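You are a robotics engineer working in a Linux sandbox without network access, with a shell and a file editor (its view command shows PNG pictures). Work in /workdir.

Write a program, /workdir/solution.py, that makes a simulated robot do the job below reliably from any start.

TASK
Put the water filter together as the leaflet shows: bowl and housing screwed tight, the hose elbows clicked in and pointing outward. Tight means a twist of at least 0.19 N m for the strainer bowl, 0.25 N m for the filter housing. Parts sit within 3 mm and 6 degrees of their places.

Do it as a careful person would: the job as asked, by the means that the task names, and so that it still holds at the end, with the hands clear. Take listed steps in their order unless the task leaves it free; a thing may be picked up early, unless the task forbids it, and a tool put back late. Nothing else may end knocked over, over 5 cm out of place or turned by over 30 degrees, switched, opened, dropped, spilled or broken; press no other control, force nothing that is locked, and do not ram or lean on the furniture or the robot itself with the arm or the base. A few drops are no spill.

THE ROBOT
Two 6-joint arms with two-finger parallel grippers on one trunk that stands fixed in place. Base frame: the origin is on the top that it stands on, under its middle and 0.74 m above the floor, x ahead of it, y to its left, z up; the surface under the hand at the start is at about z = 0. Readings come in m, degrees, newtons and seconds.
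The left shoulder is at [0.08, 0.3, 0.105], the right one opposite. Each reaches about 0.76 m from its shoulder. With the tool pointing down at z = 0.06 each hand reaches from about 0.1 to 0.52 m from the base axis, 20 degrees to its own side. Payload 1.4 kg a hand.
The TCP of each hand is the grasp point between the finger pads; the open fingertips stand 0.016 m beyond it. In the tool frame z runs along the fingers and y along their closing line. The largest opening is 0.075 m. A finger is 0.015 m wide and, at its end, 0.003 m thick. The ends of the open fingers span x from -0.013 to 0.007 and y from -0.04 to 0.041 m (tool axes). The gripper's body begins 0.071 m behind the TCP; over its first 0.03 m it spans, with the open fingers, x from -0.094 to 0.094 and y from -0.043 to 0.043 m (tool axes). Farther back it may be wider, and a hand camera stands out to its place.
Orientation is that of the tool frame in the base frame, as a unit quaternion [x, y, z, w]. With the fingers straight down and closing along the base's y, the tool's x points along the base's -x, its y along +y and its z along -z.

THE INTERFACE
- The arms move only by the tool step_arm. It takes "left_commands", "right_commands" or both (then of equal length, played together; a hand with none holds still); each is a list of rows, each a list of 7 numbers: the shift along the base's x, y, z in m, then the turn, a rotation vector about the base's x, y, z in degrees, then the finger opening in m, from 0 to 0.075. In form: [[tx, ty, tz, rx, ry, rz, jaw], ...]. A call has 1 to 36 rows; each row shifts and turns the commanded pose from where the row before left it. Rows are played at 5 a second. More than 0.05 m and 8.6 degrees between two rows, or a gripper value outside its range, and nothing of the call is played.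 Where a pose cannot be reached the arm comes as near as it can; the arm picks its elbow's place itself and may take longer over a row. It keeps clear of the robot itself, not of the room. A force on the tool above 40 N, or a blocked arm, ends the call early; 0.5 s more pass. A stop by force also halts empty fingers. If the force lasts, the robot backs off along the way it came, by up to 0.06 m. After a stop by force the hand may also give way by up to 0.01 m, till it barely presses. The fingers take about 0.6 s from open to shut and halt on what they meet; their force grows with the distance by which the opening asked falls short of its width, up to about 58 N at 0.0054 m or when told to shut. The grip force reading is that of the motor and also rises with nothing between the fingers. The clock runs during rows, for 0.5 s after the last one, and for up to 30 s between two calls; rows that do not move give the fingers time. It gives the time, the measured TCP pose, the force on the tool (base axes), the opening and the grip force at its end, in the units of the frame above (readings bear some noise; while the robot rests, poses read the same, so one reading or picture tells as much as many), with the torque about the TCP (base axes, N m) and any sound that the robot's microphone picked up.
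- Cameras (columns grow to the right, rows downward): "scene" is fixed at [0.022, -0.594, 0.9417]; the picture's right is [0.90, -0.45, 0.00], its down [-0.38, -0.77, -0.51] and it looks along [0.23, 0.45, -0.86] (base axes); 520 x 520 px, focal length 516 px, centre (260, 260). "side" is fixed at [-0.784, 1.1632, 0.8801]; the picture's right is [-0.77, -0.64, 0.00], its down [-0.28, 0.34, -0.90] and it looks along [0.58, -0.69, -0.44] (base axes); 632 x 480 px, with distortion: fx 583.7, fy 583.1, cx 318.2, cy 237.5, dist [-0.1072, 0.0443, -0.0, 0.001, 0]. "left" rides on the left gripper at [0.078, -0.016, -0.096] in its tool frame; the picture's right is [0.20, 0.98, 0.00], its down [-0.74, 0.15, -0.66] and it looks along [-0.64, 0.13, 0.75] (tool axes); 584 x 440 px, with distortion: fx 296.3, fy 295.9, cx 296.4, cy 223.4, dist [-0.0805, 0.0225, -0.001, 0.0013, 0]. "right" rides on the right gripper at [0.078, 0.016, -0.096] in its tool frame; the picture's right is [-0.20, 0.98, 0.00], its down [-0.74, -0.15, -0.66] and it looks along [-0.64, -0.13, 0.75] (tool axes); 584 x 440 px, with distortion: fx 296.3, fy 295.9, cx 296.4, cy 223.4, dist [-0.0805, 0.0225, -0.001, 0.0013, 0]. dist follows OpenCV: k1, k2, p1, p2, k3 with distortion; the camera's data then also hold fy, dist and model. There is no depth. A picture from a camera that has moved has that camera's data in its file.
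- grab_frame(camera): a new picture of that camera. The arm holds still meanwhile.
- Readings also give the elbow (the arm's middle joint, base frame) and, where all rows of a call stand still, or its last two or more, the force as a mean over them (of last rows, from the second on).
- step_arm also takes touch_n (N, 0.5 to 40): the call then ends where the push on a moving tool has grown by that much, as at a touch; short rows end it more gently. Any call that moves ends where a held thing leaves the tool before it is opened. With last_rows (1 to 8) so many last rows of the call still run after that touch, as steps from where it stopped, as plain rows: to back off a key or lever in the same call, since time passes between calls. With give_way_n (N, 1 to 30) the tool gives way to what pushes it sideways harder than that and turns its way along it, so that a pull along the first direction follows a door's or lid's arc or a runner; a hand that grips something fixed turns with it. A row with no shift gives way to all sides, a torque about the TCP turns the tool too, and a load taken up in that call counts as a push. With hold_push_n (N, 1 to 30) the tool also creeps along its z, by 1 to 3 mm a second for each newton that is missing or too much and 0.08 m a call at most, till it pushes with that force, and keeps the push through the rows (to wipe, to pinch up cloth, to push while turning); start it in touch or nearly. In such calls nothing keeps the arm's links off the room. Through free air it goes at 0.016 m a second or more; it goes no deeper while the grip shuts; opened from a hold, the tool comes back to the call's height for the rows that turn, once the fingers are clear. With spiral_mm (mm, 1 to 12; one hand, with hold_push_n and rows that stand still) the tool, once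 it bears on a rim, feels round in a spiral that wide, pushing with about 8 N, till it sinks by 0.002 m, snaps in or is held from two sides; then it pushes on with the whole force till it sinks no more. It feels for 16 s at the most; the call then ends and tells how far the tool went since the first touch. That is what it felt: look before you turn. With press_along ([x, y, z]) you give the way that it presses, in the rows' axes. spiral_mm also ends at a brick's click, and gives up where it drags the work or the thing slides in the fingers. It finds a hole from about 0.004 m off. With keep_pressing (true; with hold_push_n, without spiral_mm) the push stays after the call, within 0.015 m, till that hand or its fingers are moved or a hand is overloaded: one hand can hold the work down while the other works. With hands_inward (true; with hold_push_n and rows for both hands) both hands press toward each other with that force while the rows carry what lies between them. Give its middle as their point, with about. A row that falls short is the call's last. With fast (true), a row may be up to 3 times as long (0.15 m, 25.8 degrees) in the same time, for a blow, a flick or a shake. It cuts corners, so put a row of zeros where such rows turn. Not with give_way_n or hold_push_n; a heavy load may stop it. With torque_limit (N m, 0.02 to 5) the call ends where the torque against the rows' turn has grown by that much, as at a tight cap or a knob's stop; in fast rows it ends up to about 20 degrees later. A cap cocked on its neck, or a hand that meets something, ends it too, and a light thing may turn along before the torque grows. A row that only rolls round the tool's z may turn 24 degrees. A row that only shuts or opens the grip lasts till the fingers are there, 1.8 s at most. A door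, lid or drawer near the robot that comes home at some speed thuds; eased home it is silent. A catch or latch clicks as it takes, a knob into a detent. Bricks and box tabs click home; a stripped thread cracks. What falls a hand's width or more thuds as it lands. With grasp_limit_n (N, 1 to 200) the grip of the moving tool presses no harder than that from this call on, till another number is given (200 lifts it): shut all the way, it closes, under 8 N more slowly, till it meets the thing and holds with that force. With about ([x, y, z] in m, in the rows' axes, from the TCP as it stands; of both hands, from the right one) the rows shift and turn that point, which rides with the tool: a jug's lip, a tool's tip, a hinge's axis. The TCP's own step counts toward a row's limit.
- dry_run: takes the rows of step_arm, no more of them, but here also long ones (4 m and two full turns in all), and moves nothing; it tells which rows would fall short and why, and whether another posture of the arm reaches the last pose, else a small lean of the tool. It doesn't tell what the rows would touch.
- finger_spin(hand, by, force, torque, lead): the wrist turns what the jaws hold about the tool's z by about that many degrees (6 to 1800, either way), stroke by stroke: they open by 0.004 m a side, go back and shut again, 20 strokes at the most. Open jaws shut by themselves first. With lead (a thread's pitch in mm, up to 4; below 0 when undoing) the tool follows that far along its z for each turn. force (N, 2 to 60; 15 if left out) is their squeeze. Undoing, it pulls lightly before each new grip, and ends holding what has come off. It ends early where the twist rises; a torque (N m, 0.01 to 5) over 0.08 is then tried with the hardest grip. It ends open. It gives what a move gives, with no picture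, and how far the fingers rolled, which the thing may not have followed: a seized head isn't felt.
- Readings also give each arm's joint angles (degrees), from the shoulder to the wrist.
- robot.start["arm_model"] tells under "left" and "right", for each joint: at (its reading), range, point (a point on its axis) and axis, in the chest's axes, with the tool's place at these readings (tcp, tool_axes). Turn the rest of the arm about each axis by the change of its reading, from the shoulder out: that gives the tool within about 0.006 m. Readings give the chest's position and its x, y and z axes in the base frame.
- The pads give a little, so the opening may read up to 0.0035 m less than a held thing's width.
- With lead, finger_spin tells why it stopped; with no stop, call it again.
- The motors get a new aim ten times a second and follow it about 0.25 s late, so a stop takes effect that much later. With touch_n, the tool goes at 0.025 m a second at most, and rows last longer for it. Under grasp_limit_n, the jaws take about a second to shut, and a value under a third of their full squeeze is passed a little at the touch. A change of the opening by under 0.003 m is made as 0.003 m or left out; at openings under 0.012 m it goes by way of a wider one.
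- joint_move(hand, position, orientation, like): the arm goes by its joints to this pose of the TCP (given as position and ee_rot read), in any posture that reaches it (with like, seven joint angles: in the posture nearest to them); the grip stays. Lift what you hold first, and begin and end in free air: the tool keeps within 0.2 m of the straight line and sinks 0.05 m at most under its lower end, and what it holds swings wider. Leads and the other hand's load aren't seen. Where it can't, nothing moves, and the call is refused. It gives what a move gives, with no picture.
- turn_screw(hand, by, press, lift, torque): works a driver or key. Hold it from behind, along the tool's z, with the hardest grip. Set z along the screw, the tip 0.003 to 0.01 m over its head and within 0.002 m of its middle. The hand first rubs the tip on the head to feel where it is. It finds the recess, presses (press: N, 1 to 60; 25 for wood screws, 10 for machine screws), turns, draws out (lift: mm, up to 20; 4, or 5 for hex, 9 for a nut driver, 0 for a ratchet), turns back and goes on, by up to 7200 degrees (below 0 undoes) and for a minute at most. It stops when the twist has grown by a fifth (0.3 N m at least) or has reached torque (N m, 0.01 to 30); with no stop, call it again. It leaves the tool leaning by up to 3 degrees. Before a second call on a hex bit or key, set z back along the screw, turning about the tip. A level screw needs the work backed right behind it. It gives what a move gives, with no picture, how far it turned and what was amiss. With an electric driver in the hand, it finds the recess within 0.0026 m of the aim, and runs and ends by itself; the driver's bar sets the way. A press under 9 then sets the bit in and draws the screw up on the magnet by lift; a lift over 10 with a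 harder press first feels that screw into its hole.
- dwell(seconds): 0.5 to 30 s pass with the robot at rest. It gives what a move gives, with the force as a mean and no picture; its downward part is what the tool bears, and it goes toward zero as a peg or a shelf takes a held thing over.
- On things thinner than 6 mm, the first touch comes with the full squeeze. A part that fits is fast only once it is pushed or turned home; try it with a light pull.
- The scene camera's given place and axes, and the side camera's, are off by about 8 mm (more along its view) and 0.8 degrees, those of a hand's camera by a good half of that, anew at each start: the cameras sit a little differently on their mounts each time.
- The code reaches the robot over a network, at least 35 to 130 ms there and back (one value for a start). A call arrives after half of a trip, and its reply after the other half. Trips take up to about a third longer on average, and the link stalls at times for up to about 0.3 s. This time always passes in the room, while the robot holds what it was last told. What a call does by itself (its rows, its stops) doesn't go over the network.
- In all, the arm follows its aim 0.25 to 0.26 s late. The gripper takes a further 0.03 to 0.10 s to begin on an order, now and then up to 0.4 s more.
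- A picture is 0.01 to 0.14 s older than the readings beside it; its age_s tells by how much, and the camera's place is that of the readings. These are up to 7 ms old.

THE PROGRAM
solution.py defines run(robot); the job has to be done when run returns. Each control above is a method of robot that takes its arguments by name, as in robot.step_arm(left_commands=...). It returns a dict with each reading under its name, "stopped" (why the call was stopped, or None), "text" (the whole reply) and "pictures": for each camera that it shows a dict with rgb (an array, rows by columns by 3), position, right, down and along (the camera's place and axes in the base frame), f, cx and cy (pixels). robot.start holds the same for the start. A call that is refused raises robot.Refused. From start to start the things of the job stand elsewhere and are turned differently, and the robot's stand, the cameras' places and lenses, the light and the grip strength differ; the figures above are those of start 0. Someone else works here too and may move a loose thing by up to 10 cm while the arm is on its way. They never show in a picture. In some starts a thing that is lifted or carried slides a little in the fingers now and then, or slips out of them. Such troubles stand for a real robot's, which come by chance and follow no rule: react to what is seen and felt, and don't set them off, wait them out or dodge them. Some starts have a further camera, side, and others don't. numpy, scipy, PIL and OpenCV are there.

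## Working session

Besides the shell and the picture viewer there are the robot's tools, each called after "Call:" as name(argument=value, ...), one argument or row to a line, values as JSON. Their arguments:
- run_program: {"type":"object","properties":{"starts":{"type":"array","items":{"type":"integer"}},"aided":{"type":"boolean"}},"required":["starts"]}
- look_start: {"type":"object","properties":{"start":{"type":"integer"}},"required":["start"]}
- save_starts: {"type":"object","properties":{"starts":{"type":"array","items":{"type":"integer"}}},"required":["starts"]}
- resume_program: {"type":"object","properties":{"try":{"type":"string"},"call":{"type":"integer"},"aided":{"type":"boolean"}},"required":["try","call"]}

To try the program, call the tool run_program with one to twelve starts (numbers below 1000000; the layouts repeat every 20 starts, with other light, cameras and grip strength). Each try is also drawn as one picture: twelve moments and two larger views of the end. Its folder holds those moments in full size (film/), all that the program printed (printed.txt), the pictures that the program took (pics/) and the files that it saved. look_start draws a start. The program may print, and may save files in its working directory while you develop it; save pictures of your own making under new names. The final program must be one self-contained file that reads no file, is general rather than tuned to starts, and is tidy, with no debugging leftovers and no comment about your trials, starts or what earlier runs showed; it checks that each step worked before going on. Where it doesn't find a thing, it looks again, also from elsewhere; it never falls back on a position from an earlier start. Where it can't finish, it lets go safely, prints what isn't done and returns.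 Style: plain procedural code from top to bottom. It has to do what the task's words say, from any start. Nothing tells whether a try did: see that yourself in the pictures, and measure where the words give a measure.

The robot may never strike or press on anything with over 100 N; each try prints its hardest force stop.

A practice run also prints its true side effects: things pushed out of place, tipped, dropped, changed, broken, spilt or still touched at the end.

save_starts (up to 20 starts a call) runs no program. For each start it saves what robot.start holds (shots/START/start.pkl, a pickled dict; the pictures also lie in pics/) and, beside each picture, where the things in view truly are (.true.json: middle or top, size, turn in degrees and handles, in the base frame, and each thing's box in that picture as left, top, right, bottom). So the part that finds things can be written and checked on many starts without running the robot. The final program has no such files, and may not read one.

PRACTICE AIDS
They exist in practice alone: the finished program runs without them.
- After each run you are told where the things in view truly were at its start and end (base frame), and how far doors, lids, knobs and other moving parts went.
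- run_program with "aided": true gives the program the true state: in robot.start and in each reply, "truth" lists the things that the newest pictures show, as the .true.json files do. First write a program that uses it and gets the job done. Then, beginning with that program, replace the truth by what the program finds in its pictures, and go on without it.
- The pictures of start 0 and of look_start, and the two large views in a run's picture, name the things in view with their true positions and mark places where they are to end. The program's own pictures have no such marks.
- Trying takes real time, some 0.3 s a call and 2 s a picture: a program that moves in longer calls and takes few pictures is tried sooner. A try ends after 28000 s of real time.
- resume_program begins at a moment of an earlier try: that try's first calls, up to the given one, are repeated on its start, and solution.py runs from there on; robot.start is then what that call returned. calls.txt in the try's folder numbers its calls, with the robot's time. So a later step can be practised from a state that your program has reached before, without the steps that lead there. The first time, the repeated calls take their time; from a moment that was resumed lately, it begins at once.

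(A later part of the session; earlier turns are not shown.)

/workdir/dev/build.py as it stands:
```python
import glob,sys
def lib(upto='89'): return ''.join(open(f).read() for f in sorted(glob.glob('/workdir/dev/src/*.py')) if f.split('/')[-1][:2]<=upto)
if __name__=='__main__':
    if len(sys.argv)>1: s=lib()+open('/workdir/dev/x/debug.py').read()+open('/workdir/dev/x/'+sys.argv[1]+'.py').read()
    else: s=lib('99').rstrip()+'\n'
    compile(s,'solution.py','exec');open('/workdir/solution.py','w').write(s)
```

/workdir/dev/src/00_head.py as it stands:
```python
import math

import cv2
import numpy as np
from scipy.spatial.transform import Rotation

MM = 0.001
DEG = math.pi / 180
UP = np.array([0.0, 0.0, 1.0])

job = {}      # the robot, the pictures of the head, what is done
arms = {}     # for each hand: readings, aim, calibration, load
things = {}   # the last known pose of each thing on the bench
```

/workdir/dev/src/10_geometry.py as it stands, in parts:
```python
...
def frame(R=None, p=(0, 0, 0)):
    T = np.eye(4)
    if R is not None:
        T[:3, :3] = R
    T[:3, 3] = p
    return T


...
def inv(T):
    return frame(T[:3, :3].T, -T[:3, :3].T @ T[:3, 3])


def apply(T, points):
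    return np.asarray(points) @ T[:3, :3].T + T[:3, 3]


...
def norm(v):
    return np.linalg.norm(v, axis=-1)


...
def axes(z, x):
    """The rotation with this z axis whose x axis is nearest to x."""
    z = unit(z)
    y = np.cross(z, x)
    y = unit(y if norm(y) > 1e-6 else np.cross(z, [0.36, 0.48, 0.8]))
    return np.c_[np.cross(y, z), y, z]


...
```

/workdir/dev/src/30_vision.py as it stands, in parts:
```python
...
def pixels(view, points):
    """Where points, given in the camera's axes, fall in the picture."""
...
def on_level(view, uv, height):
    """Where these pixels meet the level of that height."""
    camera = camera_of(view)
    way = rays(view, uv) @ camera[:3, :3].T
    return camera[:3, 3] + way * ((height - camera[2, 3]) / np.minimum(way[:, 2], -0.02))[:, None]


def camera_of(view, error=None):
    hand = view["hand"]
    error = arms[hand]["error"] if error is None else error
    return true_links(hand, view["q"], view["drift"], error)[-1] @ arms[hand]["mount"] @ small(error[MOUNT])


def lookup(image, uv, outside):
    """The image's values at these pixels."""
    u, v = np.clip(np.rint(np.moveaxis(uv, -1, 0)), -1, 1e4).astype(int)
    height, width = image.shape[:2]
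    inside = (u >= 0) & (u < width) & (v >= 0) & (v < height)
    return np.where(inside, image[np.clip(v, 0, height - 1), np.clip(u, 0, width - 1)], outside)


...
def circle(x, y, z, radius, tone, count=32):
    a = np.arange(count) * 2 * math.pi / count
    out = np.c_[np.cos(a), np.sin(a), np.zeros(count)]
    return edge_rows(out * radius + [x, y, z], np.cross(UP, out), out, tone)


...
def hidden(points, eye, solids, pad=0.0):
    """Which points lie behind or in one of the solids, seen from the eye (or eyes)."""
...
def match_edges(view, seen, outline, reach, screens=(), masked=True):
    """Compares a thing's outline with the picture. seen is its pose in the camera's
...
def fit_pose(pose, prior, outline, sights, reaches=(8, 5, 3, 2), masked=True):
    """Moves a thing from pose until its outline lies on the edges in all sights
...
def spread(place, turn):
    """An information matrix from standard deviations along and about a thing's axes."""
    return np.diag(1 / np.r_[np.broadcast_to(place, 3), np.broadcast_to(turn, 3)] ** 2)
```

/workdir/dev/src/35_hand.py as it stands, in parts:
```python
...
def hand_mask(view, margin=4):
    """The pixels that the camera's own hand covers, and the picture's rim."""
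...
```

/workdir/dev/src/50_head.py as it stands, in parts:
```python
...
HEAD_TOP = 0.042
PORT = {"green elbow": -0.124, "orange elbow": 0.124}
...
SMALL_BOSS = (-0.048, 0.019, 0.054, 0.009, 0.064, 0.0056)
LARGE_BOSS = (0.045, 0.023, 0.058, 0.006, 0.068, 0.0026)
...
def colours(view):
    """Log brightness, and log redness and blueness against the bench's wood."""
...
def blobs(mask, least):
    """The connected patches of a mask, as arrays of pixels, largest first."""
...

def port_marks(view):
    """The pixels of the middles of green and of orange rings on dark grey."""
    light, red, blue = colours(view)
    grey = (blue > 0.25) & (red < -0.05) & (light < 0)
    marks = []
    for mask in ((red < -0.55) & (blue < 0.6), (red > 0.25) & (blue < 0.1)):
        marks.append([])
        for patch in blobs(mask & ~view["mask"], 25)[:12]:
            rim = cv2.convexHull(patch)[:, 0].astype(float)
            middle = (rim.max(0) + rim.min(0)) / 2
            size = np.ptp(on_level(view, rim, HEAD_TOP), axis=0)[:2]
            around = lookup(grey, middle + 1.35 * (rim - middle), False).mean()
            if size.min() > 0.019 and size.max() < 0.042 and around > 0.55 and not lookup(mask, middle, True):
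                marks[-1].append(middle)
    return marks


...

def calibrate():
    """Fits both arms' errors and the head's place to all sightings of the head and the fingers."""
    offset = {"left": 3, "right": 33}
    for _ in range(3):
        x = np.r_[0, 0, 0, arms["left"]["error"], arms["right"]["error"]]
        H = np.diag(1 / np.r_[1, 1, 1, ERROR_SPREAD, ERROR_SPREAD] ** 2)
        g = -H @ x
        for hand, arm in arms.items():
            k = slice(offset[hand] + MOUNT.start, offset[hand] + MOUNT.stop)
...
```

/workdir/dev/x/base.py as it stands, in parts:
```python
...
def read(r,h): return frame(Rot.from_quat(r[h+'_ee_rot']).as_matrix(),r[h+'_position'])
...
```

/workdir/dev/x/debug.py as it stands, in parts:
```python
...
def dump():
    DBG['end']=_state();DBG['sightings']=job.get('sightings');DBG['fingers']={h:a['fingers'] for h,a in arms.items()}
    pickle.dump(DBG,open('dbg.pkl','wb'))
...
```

```bash
cd /workdir; cat dev/mont.py; ls runs/007_start0 runs/007_start0/pics | head -30; cat shots/0/pics/*scene.true.json 2>/dev/null | head -50; ls shots/0 shots/0/pics; cat dev/g_common.py dev/load.py
```

```text
import sys
from PIL import Image, ImageDraw
def mont(files,out,cols=3,scale=1.0,rot=False):
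    ims=[]
    for f in files:
        i=Image.open(f).convert('RGB')
        if rot: i=i.rotate(180)
        if scale!=1: i=i.resize((int(i.width*scale),int(i.height*scale)),Image.LANCZOS)
        ImageDraw.Draw(i).text((3,3),'/'.join(f.split('/')[-3:]).replace('/pics',''),fill=(255,255,0))
        ims.append(i)
    w=max(i.width for i in ims);h=max(i.height for i in ims)
    cols=min(cols,len(ims))
    W=Image.new('RGB',(w*cols,h*((len(ims)+cols-1)//cols)))
    for j,i in enumerate(ims): W.paste(i,((j%cols)*w,(j//cols)*h))
    W.save(out)
if __name__=='__main__':
    a=sys.argv
    mont(a[5:],a[1],int(a[2]),float(a[3]),a[4]=='1')
runs/007_start0:
calls.txt
dbg.pkl
film
film.png
pics
printed.txt
solution.py

runs/007_start0/pics:
000_left.json
000_left.png
000_right.json
000_right.png
000_scene.json
000_scene.png
000_side.json
000_side.png
006_left.json
006_left.png
008_left.json
008_left.png
011_left.json
011_left.png
013_left.json
013_left.png
015_left.json
015_left.png
017_left.json
017_left.png
{"time_s": 0.0, "things": [{"name": "gauze strainer", "centre": [0.287, 0.211, 0.02], "size": [0.026, 0.026, 0.04], "yaw": -105.0, "tilt": 0, "foot_top_z": [0.0, 0.04], "box": [193, 147, 206, 167]}, {"name": "seal ring", "centre": [0.271, -0.29, 0.02], "size": [0.057, 0.057, 0.004], "yaw": 65.0, "tilt": 0, "foot_top_z": [0.018, 0.022], "box": [281, 324, 311, 353]}, {"name": "filter cartridge", "centre": [0.287, -0.459, 0.04], "size": [0.038, 0.038, 0.08], "yaw": 159.0, "tilt": 0, "foot_top_z": [0.0, 0.08], "box": [338, 394, 367, 429]}, {"name": "strainer bowl", "centre": [0.162, 0.207, 0.024], "size": [0.048, 0.048, 0.058], "yaw": 65.0, "tilt": 90, "foot_top_z": [0.0, 0.048], "box": [134, 159, 164, 191]}, {"name": "filter housing", "centre": [0.502, -0.279, 0.029], "size": [0.057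, 0.057, 0.098], "yaw": -43.0, "tilt": 90, "foot_top_z": [0.0, 0.057], "box": [367, 271, 422, 303]}, {"name": "hose elbow", "centre": [0.26, 0.431, 0.008], "size": [0.048, 0.021, 0.047], "yaw": 85.0, "tilt": 90, "foot_top_z": [-0.005, 0.022], "box": [145, 95, 166, 112]}, {"name": "hose elbow", "centre": [0.219, 0.08, 0.014], "size": [0.048, 0.021, 0.047], "yaw": 53.0, "tilt": 90, "foot_top_z": [-0.002, 0.03], "box": [183, 199, 205, 220]}, {"name": "elbow block", "centre": [0.375, 0.29, 0.013], "size": [0.14, 0.06, 0.026], "yaw": -90.0, "tilt": 0, "foot_top_z": [0.0, 0.026], "box": [198, 100, 243, 152]}, {"name": "seal rest", "centre": [0.271, -0.29, 0.009], "size": [0.08, 0.07, 0.018], "yaw": -115.0, "tilt": 0, "foot_top_z": [0.0, 0.018], "box": [276, 322, 315, 362]}, {"name": "filter leaflet", "centre": [0.591, 0.039, 0.133], "size": [0.42, 0.193, 0.265], "yaw": -82.0, "tilt": 0, "foot_top_z": [0.0, 0.265], "box": [264, 14, 470, 203]}]}shots/0:
pics
start.pkl

shots/0/pics:
000_left.json
000_left.png
000_left.true.json
000_right.json
000_right.png
000_right.true.json
000_scene.json
000_scene.png
000_scene.true.json
000_side.json
000_side.png
000_side.true.json
import sys,pickle,glob,os
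exec(open('/workdir/dev/src/00_head.py').read()+open('/workdir/dev/src/10_geometry.py').read())
np.set_printoptions(precision=4,suppress=True,linewidth=170)
def pixels(v,Y):
    D=v.get('dist',np.zeros(5));z=np.maximum(Y[...,2],1e-3);x=Y[...,0]/z;y=Y[...,1]/z;r2=np.minimum(x*x+y*y,3)
    k=1+D[0]*r2+D[1]*r2*r2
    return np.stack([v['f']*(x*k+2*D[2]*x*y+D[3]*(r2+2*x*x))+v['cx'],v.get('fy',v['f'])*(y*k+D[2]*(r2+2*y*y)+2*D[3]*x*y)+v['cy']],-1)
TONE={'green':(-1,1,0),'red':(1,-1,0),'light':(1/3,1/3,1/3),'dark':(-1/3,-1/3,-1/3),'white':(0,0,1),'grey':(-1,0,1),'blue':(-.7,-.3,1),'wood':(1,0,-1)}
def seek(img,uv,n,tone,reach,gamma=1.0):
    s=np.arange(-reach-3,reach+3.01,0.5,dtype=np.float32);t=n[:,::-1]*[1,-1]
    g=(uv[:,None]+s[None,:,None]*n[:,None]).astype(np.float32)
    prof=sum(cv2.remap(img,(g+k*t[:,None]).astype(np.float32),None,cv2.INTER_LINEAR,borderMode=cv2.BORDER_REPLICATE) for k in(-.7,0,.7))/3
    f=np.einsum('nsc,nc->ns',np.log(prof+12),tone)
    sl=f[:,4:-8]-f[:,8:-4]
    i=np.argmax(sl*np.exp(-0.5*(s[6:-6]/(reach+1))**2),1);r=np.arange(len(i));st=sl[r,i]
    w=prof[r[:,None],i[:,None]+np.arange(1,12)]**gamma
    a,b=w[:,:2].mean(1),w[:,-2:].mean(1);d=a-b
    al=np.clip(np.einsum('nsc,nc->ns',w[:,2:-2]-b[:,None],d)/((d*d).sum(1)[:,None]+1e-6),-.2,1.2)
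    return s[i+6]+(al.sum(1)-3.5)*0.5,st
def ring(x,y,z,r,n=40):
    a=np.arange(n)*2*np.pi/n;N=np.c_[np.cos(a),np.sin(a),0*a];return N*r+[x,y,z],np.cross(UP,N),N
def seg(a,b,N,n):
    a,b=np.array(a,float),np.array(b,float);k=(np.arange(n)[:,None]+.5)/n;return a+(b-a)*k,np.tile(unit(b-a),(n,1)),np.tile(N,(n,1)).astype(float)
def hit_cyl(P,c,x,y,r,z0,z1):
    d=c-P;p=P[:,:2]-[x,y];A=(d[:,:2]**2).sum(1);B=(p*d[:,:2]).sum(1);Cq=(p*p).sum(1)-r*r
    disc=B*B-A*Cq;q=np.sqrt(np.maximum(disc,0));ta,tb=(z0-P[:,2])/d[:,2],(z1-P[:,2])/d[:,2]
    return (disc>0)&(np.maximum(np.maximum((-B-q)/A,np.minimum(ta,tb)),0)<np.minimum((-B+q)/A,np.maximum(ta,tb)))
def hit_box(P,c,lo,hi):
    d=c-P;ta,tb=(np.array(lo)-P)/d,(np.array(hi)-P)/d
    return np.maximum(np.minimum(ta,tb).max(1),0)<np.maximum(ta,tb).min(1)
def finger_mask(V):
    st=np.stack([v['rgb'].astype(int) for v in V]);m=((np.percentile(st.max(-1),60,axis=0)<85)|(np.percentile(st[...,0]-st[...,2],80,axis=0)<20)).astype(np.uint8)
    n,l=cv2.connectedComponents(m);m=(l==l[430,290]).astype(np.uint8)
    return cv2.dilate(m,np.ones((13,13)))>0
def multi_fit(V,model,g,pose,free,reaches=(8,5,3,2,2),gamma=1.0,pose_free=range(6),draw=None):
    """model(g,c)-> list of (name,(P,T,N),tone,visible)"""
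    keys=list(free);pose_free=list(pose_free)
    for reach in reaches:
        Js,rs,tags,dep=[],[],[],[]
        for v in V:
            M=inv(v['C'])@pose;c=inv(M)[:3,3]
            L=model(g,c);P,T,N=(np.vstack([x[1][k] for x in L]) for k in range(3))
            tone=np.vstack([np.tile(TONE[x[2]],(len(x[1][0]),1)) for x in L]);vis=np.concatenate([np.broadcast_to(x[3],len(x[1][0])) for x in L]);tag=np.concatenate([[x[0]]*len(x[1][0]) for x in L])
            Y=apply(M,P);uv=pixels(v,Y);t=unit(pixels(v,apply(M,P+T*1e-4))-uv);n=t[:,::-1]*[1,-1]
            n*=np.sign(((pixels(v,apply(M,P+N*1e-4))-uv)*n).sum(1))[:,None]
            k=vis&(Y[:,2]>0.03)&(uv>6).all(1)&(uv[:,0]<578)&(uv[:,1]<434)
            k[k]&=~v['mask'][uv[k,1].astype(int),uv[k,0].astype(int)]
            v['uv']=(uv[k],None)
            if k.sum()<5: continue
            d,st=seek(v['img'],uv[k],n[k],tone[k],reach,gamma);v['uv']=(uv[k],uv[k]+n[k]*d[:,None])
            J=[]
            for i in pose_free: x=np.zeros(6);x[i]=1e-6;J.append(((pixels(v,apply(M@small(x),P[k]))-uv[k])*n[k]).sum(1)/1e-6)
            for key in keys:
                g2=dict(g);g2[key]+=1e-6;P2=np.vstack([x[1][0] for x in model(g2,c)]);J.append(((pixels(v,apply(M,P2[k]))-uv[k])*n[k]).sum(1)/1e-6)
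            m=st>0.08
            Js.append(np.array(J).T[m]);rs.append(d[m]);tags.append(tag[k][m]);dep.append(Y[k,2][m])
        J,r,tag,dep=np.vstack(Js),np.concatenate(rs),np.concatenate(tags),np.concatenate(dep);x=np.zeros(J.shape[1])
        for _ in range(8):
            w=1/np.sqrt(1+((r-J@x)/(0.2*reach))**2);A=J*w[:,None];x=np.linalg.solve(A.T@A+np.eye(len(x))*1e2,A.T@(r*w))
        xx=np.zeros(6);xx[pose_free]=x[:len(pose_free)];pose=pose@small(xx)
        for key,dx in zip(keys,x[len(pose_free):]): g[key]+=dx
    e=r-J@x
    print({k:round(float(g[k])*1000,2) for k in keys})
    print({str(t):(int((tag==t).sum()),round(float(np.median(e[tag==t])),2),round(float(np.median(abs(e[tag==t]))),2)) for t in sorted(set(tag))})
    return g,pose
def overlay(V,centre,size=160,zoom=3,cols=4,out='/tmp/a.png'):
    ims=[]
    for v in V:
        c=pixels(v,apply(inv(v['C']),centre));o=np.round(c-size/2).astype(int)
        im=cv2.warpAffine(v['rgb'][...,::-1],np.array([[zoom,0,-o[0]*zoom],[0,zoom,-o[1]*zoom]],float),(size*zoom,)*2,flags=cv2.INTER_CUBIC)
        for p in v['uv'][0]: cv2.circle(im,tuple(np.round((p-o)*zoom).astype(int)),1,(255,0,255),-1)
        ims.append(im[::-1,::-1])
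    while len(ims)%cols: ims.append(ims[0]*0)
    cv2.imwrite(out,np.vstack([np.hstack(ims[i:i+cols]) for i in range(0,len(ims),cols)]))
import sys,glob,json,pickle,os
sys.path.insert(0,'/workdir/dev/x')
from base import *
def load(run):
    log=pickle.load(open(f'{run}/log.pkl','rb'))
    fs=sorted([f for f in glob.glob(f'{run}/pics/*.png') if not os.path.basename(f).startswith('000_')],key=lambda f:int(os.path.basename(f).split('_')[0]))
    es=[e for e in log if e['call']=='grab_frame']
    assert len(fs)==len(es),(len(fs),len(es))
    out=[]
    for f,e in zip(fs,es):
        c=e['kw']['camera'];p=dict(e['pics'][c]);p['file']=f;p['cam']=c;p['e']=e
        p['rgb']=cv2.imread(f)[:,:,::-1].copy()
        if c in SIDE: p['T']=read(e,c);p['a']=ik(c,p['T'])
        out.append(p)
    return out
def Kd(p): return np.array([[p['f'],0,p['cx']],[0,p.get('fy',p['f']),p['cy']],[0,0,1]]),np.array(p.get('dist',np.zeros(5)),float)
```

View /workdir/start0/pics/000_scene.png

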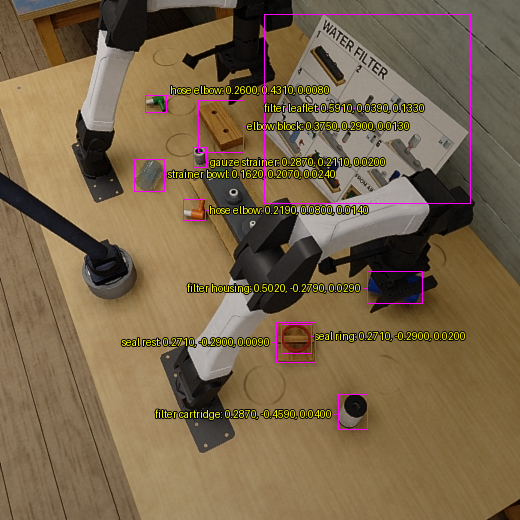

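View /workdir/start0/pics/000_side.png

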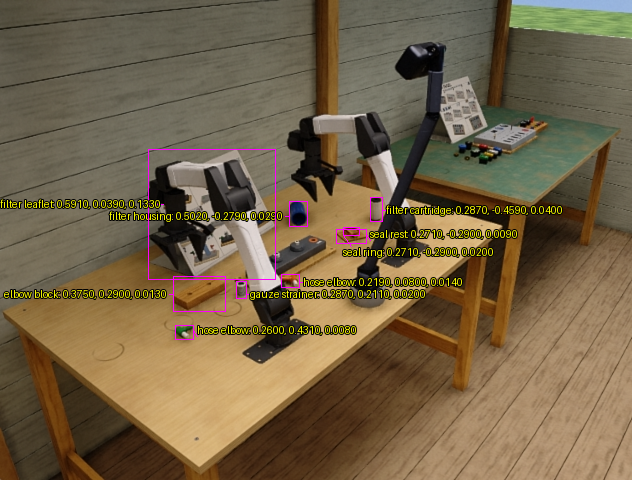

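```bash
cd /workdir; cat > dev/ld.py <<'E'
import sys,glob,pickle,os,json
sys.path.insert(0,'/workdir/dev')
import build
exec(build.lib())
np.set_printoptions(precision=4,suppress=True,linewidth=170)
def mm(x): return (np.asarray(x)*1000).round(1)
def dg(x): return np.degrees(x).round(1)
def load(run,state='end'):
    run=glob.glob(f'/workdir/runs/{run}*')[0] if not run.startswith('/') else run
    D=pickle.load(open(run+'/dbg.pkl','rb'))
    fs=sorted([f for f in glob.glob(run+'/pics/*.png') if not os.path.basename(f).startswith('000_')],key=lambda f:int(os.path.basename(f).split('_')[0]))
    V=D['views'];assert len(fs)==len(V),(len(fs),len(V))
    restore(D['end'])
    for i,(f,v) in enumerate(zip(fs,V)):
        v['file']=f;v['n']=i;v['rgb']=cv2.imread(f)[:,:,::-1].copy()
        b=np.ones(v['rgb'].shape[:2],bool);b[4:-4,4:-4]=False;v['border']=b
        v['mask']=hand_mask(v)
    return D,V
def restore(s):
    import copy
    s=copy.deepcopy(s);arms.clear();arms.update(s['arms']);things.clear();things.update(s['things'])
    for a in arms.values(): a.setdefault('fingers',[])
    job.setdefault('sightings',[]);job.setdefault('random',np.random.default_rng(0))
def sheet(ims,cols,out='/tmp/a.png',scale=1.0):
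    ims=[cv2.resize(i,None,fx=scale,fy=scale,interpolation=cv2.INTER_AREA if scale<1 else cv2.INTER_CUBIC) if scale!=1 else i for i in ims]
    h=max(i.shape[0] for i in ims);w=max(i.shape[1] for i in ims);cols=min(cols,len(ims))
    W=np.zeros((h*((len(ims)+cols-1)//cols),w*cols,3),np.uint8)
    for j,i in enumerate(ims): W[(j//cols)*h:(j//cols)*h+i.shape[0],(j%cols)*w:(j%cols)*w+i.shape[1]]=i
    cv2.imwrite(out,W[...,::-1])
E
cd dev; python3 -c "
exec(open('ld.py').read())
D,V=load('007_start0');print(len(V))
sheet([v['rgb'][::-1,::-1] for v in V[6:15]+V[21:30]],4,scale=0.75)
"
```

```text
30
```

View /tmp/a.png

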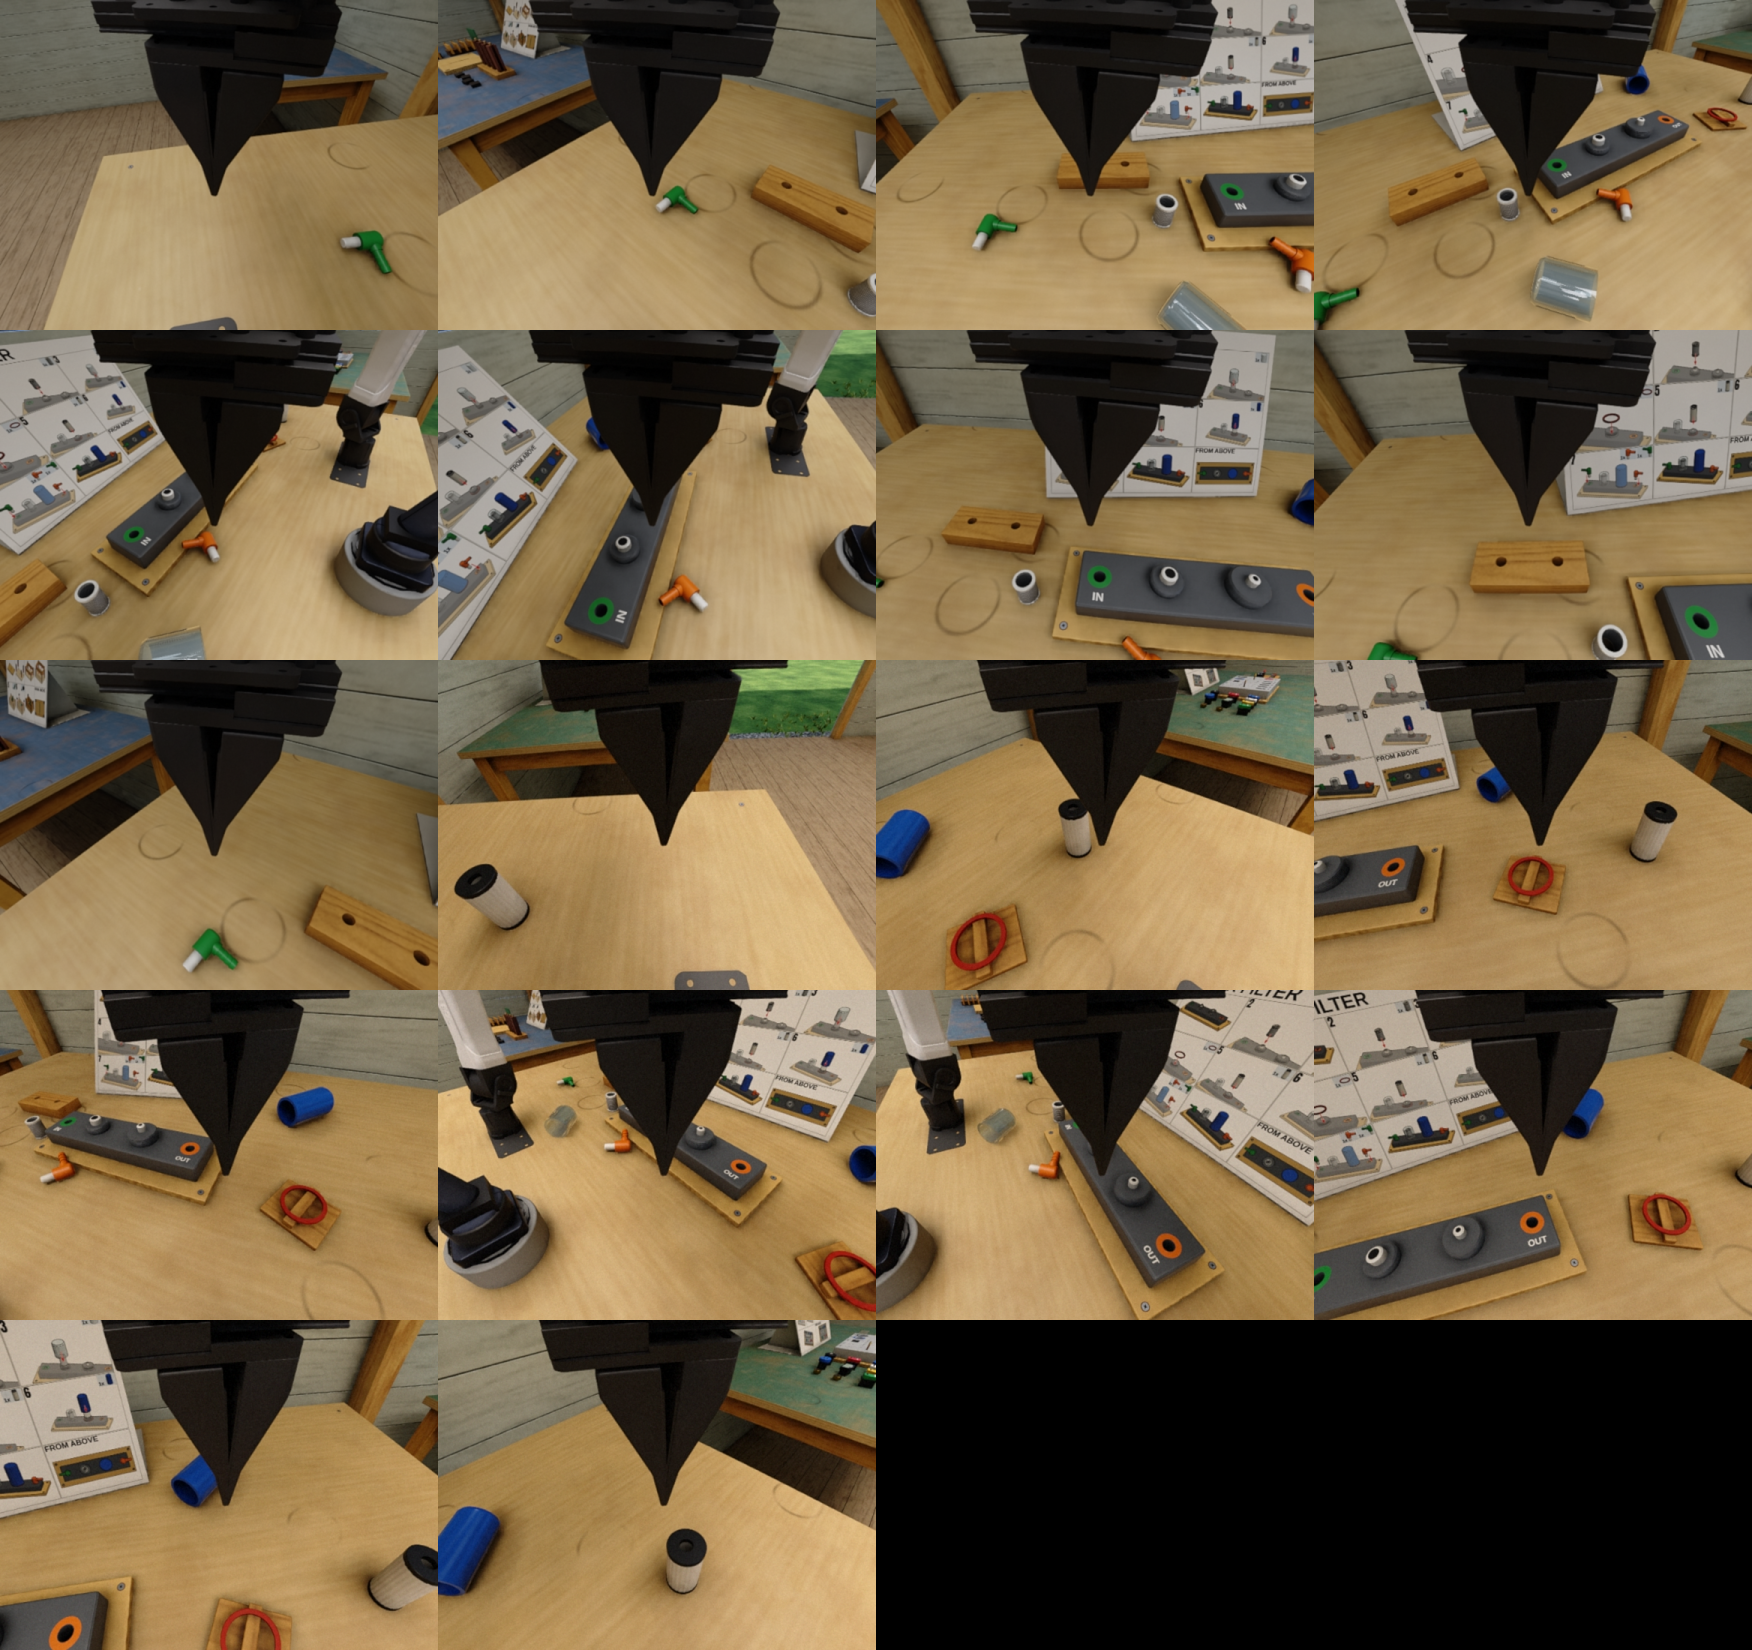

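```bash
cd /workdir/dev; python3 - <<'E'
s=open('src/50_head.py').read()
a=s.index('def port_marks');b=s.index('def calibrate')
new='''def head_marks(view):
    """What may be the head's coloured rings and white spigots: a list of each,
    with the pixel, the place along the head and the height."""
    light, red, blue = colours(view)
    grey = (blue > 0.25) & (red < -0.05) & (light < -0.1)
    rings, spigots = [], []
    for name, mask in (("green elbow", (red < -0.55) & (blue < 0.6)), ("orange elbow", (red > 0.25) & (blue < 0.1)),
                       ("spigot", (blue > 0.2) & (red > -0.35) & (light > -0.1))):
        for patch in blobs(mask & ~view["mask"], 20)[:20]:
            rim = cv2.convexHull(patch)[:, 0].astype(float)
            middle = (rim.max(0) + rim.min(0)) / 2
            size = np.ptp(on_level(view, rim, HEAD_TOP), axis=0)[:2]
            if size.max() > 0.045 or lookup(grey, middle + 1.4 * (rim - middle), False).mean() < 0.5:
                continue
            if name == "spigot":
                spigots += [(middle, boss[0], boss[4] - 0.004) for boss in (SMALL_BOSS, LARGE_BOSS)]
            elif size.min() > 0.019:
                rings.append((middle, PORT[name], HEAD_TOP))
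    return rings, spigots


def head_guesses(view):
    """The poses that pairs of marks give for the head, those from marks far apart first."""
    eye = camera_of(view)[:3, 3]
    rings, spigots = head_marks(view)
    guesses = []
    for k, (pixel, x, z) in enumerate(rings):
        for other_pixel, other_x, other_z in rings[:k] + spigots:
            a, b = on_level(view, pixel, z)[0], on_level(view, other_pixel, other_z)[0]
            scale = abs(other_x - x) / (norm((b - a)[:2]) + 1e-6)
            if 0.8 < scale < 1.25:
                R = axes(UP, (b - a) * (other_x - x))
                guesses.append((-abs(other_x - x), frame(R, eye + scale * (a - eye) - R @ [x, 0, z])))
    return [pose for _, pose in sorted(guesses, key=lambda guess: guess[0])[:4]]


def sight_head(view, screens=(), sure=True):
    """Measures the head in a view and keeps that for the calibration. Returns the
    measured pose in the camera's axes, or None."""
    camera = camera_of(view)
    starts = [] if sure else [(pose, spread(15 * MM, 5 * DEG), (12, 9, 6, 4, 2, 2)) for pose in head_guesses(view)]
    if "head" in things:
        starts.append((things["head"], spread(4 * MM, 1.5 * DEG), (7, 4, 2, 2)))
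    for start, prior, reaches in starts:
        pose, info, share, count = fit_pose(start, prior, head_outline, [(view, camera, screens)], reaches)
        if share > 0.72 and count > 80:
            seen = inv(camera) @ pose
            things.setdefault("head", frame(axes(UP, pose[:3, 0]), pose[:3, 3] * [1, 1, 0]))
            job["sightings"].append(dict(hand=view["hand"], q=view["q"], drift=view["drift"], seen=seen, info=info,
                                         share=share, count=count))
            return seen
    return None


'''
open('src/50_head.py','w').write(s[:a]+new+s[b:])
E
cat > t1.py <<'E'
exec(open('/workdir/dev/ld.py').read())
import time
out={}
for st in (0,2,3,8,12):
    D,V=load(f'007_start{st}')
    things.clear();job['sightings']=[]
    for a in arms.values(): a['error']=np.zeros(30)
    L=[];t=time.time()
    for v in V:
        if v['gap']>0.003: continue
        r,s=head_marks(v);g=head_guesses(v);x=sight_head(v,sure=False)
        if x is not None: calibrate();S=job['sightings'][-1];S['n']=v['n']
        L.append(f"{v['n']}:{len(r)}{len(s)//2}{len(g)}"+(f"[{S['share']:.2f},{S['count']}]" if x is not None else '-'))
    print(st,round(time.time()-t,1),' '.join(L))
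    print([(s['n'],round(s['chi'])) for s in job['sightings'] if s['chi']>15])
    out[st]=dict(arms={h:dict(a) for h,a in arms.items()},things=dict(things),sightings=job['sightings'])
pickle.dump(out,open('/workdir/dev/cal007.pkl','wb'))
E
python3 t1.py
```

```text
0 1.1 5:000- 6:000- 7:000- 8:121[0.98,150] 9:254[0.88,248] 10:121[0.93,154] 11:142[0.95,171] 12:254[0.96,245] 13:140[1.00,86] 14:000- 20:010- 21:000- 22:020- 23:121[0.92,119] 24:244[0.87,243] 25:131[0.90,146] 26:131[0.96,180] 27:264[0.98,246] 28:110- 29:030-
[]
2 1.9 5:000- 6:010- 7:000- 8:000- 9:121[0.73,205] 10:000- 11:000- 12:120[0.96,102] 13:010- 14:000- 20:111[0.96,153] 21:000- 22:121[0.95,143] 23:132[0.95,206] 24:243[0.96,216] 25:142[0.98,196] 26:131[0.98,147] 27:273[0.98,260] 28:274[0.98,286] 29:110[0.94,93] 30:131[0.98,144] 31:244[1.00,279] 32:254[0.94,248] 33:132[1.00,185] 34:264[0.94,272] 35:254[0.97,273] 36:020[0.99,103] 37:142[0.95,228] 38:030[0.98,152] 39:030[0.99,168] 40:132[1.00,200] 41:233[0.97,215] 42:132[0.96,220] 43:142[0.97,219]
[]
3 2.7 5:133[0.96,157] 6:020- 7:111[0.99,150] 8:142[0.84,193] 9:244[0.88,200] 10:132[0.82,168] 11:111[0.79,115] 12:254[0.78,215] 13:264[0.81,229] 14:173[0.94,108] 15:131[0.84,134] 16:132[0.97,178] 17:244[0.79,218] 18:234[0.80,206] 19:030[0.89,148] 20:132[0.76,149] 21:244[0.81,224] 22:132[0.77,165] 23:142[0.91,189] 24:121[0.79,98] 25:152[0.93,181] 26:020[0.76,102] 27:010[0.95,82] 28:244[0.82,221] 34:000- 35:000- 36:000- 37:010- 38:100- 39:000- 40:000- 41:110- 42:000- 43:000- 44:244[0.86,251] 45:142[0.77,142] 46:254[0.89,252] 47:244[0.73,187] 48:1102[0.91,165] 49:152[0.77,138] 50:244[0.83,249] 51:173[0.89,160] 52:244[0.75,227] 53:132[0.78,176] 54:254[0.85,240] 55:254[0.88,257] 56:020[0.94,146] 57:070[0.93,126]
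[(5, 19), (11, 24), (19, 18), (22, 25), (24, 120), (27, 37), (53, 23)]
8 2.8 5:110- 6:000- 7:030- 8:152[0.98,203] 9:131[0.87,153] 10:121[0.92,162] 11:143[1.00,216] 12:264[1.00,292] 13:131[0.99,164] 14:020- 15:244[0.90,272] 16:132[0.99,148] 17:244[0.97,269] 18:121[0.99,135] 19:142[0.91,166] 20:244[0.92,252] 21:132[0.95,203] 22:132[0.98,189] 23:020[0.91,102] 24:010- 25:254[0.95,279] 26:030[0.95,146] 27:132[0.97,191] 28:244[0.97,268] 34:000- 35:000- 36:010- 37:120[0.82,88] 38:234[0.79,207] 39:120[0.93,143] 40:121[0.91,148] 41:132[0.90,223] 42:110[0.92,84] 43:010- 44:234[0.87,211] 45:244[0.85,223] 46:254[0.84,230] 47:050[0.98,104] 48:244[0.90,258] 49:142[0.94,185] 50:020[0.97,123] 51:132[0.79,165] 52:132[0.85,161] 53:244[0.88,246] 54:254[0.86,252] 55:244[0.94,262] 56:152[0.95,163] 57:244[0.95,274]
[(56, 17)]
12 2.9 5:000- 6:000- 7:010- 8:121[0.90,142] 9:040- 10:141[0.95,158] 11:162[0.90,201] 12:244[0.94,262] 13:120[0.92,109] 14:010- 15:234[0.82,248] 16:152[0.97,183] 17:234[0.86,216] 18:254[0.91,187] 19:132[0.82,159] 20:254[0.76,205] 21:132[0.83,177] 22:243[0.87,163] 23:244[0.86,251] 24:040[0.92,122] 25:121[0.74,130] 26:040[0.85,121] 27:154[0.89,144] 28:244[0.91,258] 34:000- 35:000- 36:000- 37:131[0.89,138] 38:121[0.83,149] 39:142[0.87,179] 40:224[0.95,221] 41:244[0.96,278] 42:210[1.00,107] 43:010- 44:232[0.99,194] 45:340[0.95,127] 46:454[0.96,218] 47:233[0.98,257] 48:244[0.97,266] 49:070[0.89,116] 50:244[0.85,225] 51:230[0.81,101] 52:244[0.96,269] 53:244[0.98,284] 54:040[0.99,164] 55:040[0.96,152] 56:244[0.95,266] 57:244[0.97,266]
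[(8, 16), (19, 19), (22, 108)]
```

```bash
cd /workdir/dev; cat >> ld.py <<'E'
def draw_fit(view,seen,outline,zoom=2,screens=(),size=None,masked=True,rot=True):
    rows=outline(inv(seen)[:3,3]);P=apply(seen,rows[:,:3]);uv=pixels(view,P)
    keep=(P[:,2]>0.03)&~lookup(view['mask'] if masked else view['border'],uv,True)&~hidden(P,np.zeros(3),screens,1.5*MM)
    off,_,good=match_edges(view,seen,outline,2,screens,masked);uv=uv[keep]
    im=cv2.resize(view['rgb'],None,fx=zoom,fy=zoom,interpolation=cv2.INTER_CUBIC)
    for p,o,g in zip(uv,off,good):
        cv2.circle(im,tuple(np.rint((p+.5)*zoom-.5).astype(int)),1,(0,255,255) if g and abs(o)<0.9 else (255,0,255) if g else (255,255,0),-1)
    if size and len(uv):
        c=(uv.max(0)+uv.min(0))/2*zoom;w,h=size;im=cv2.getRectSubPix(im,(w,h),tuple(map(float,np.rint(c)+.5)))
    return im[::-1,::-1] if rot else im
E
python3 -c "
exec(open('ld.py').read())
C=pickle.load(open('cal007.pkl','rb'));ims=[]
for st,ns in ((3,(12,24,47)),(12,(22,20,25))):
    D,V=load(f'007_start{st}')
    for s in C[st]['sightings']:
        if s['n'] in ns: ims.append(draw_fit(V[s['n']],s['seen'],head_outline,size=(900,450)))
sheet(ims,2)
"
```

```text
(no output)
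```

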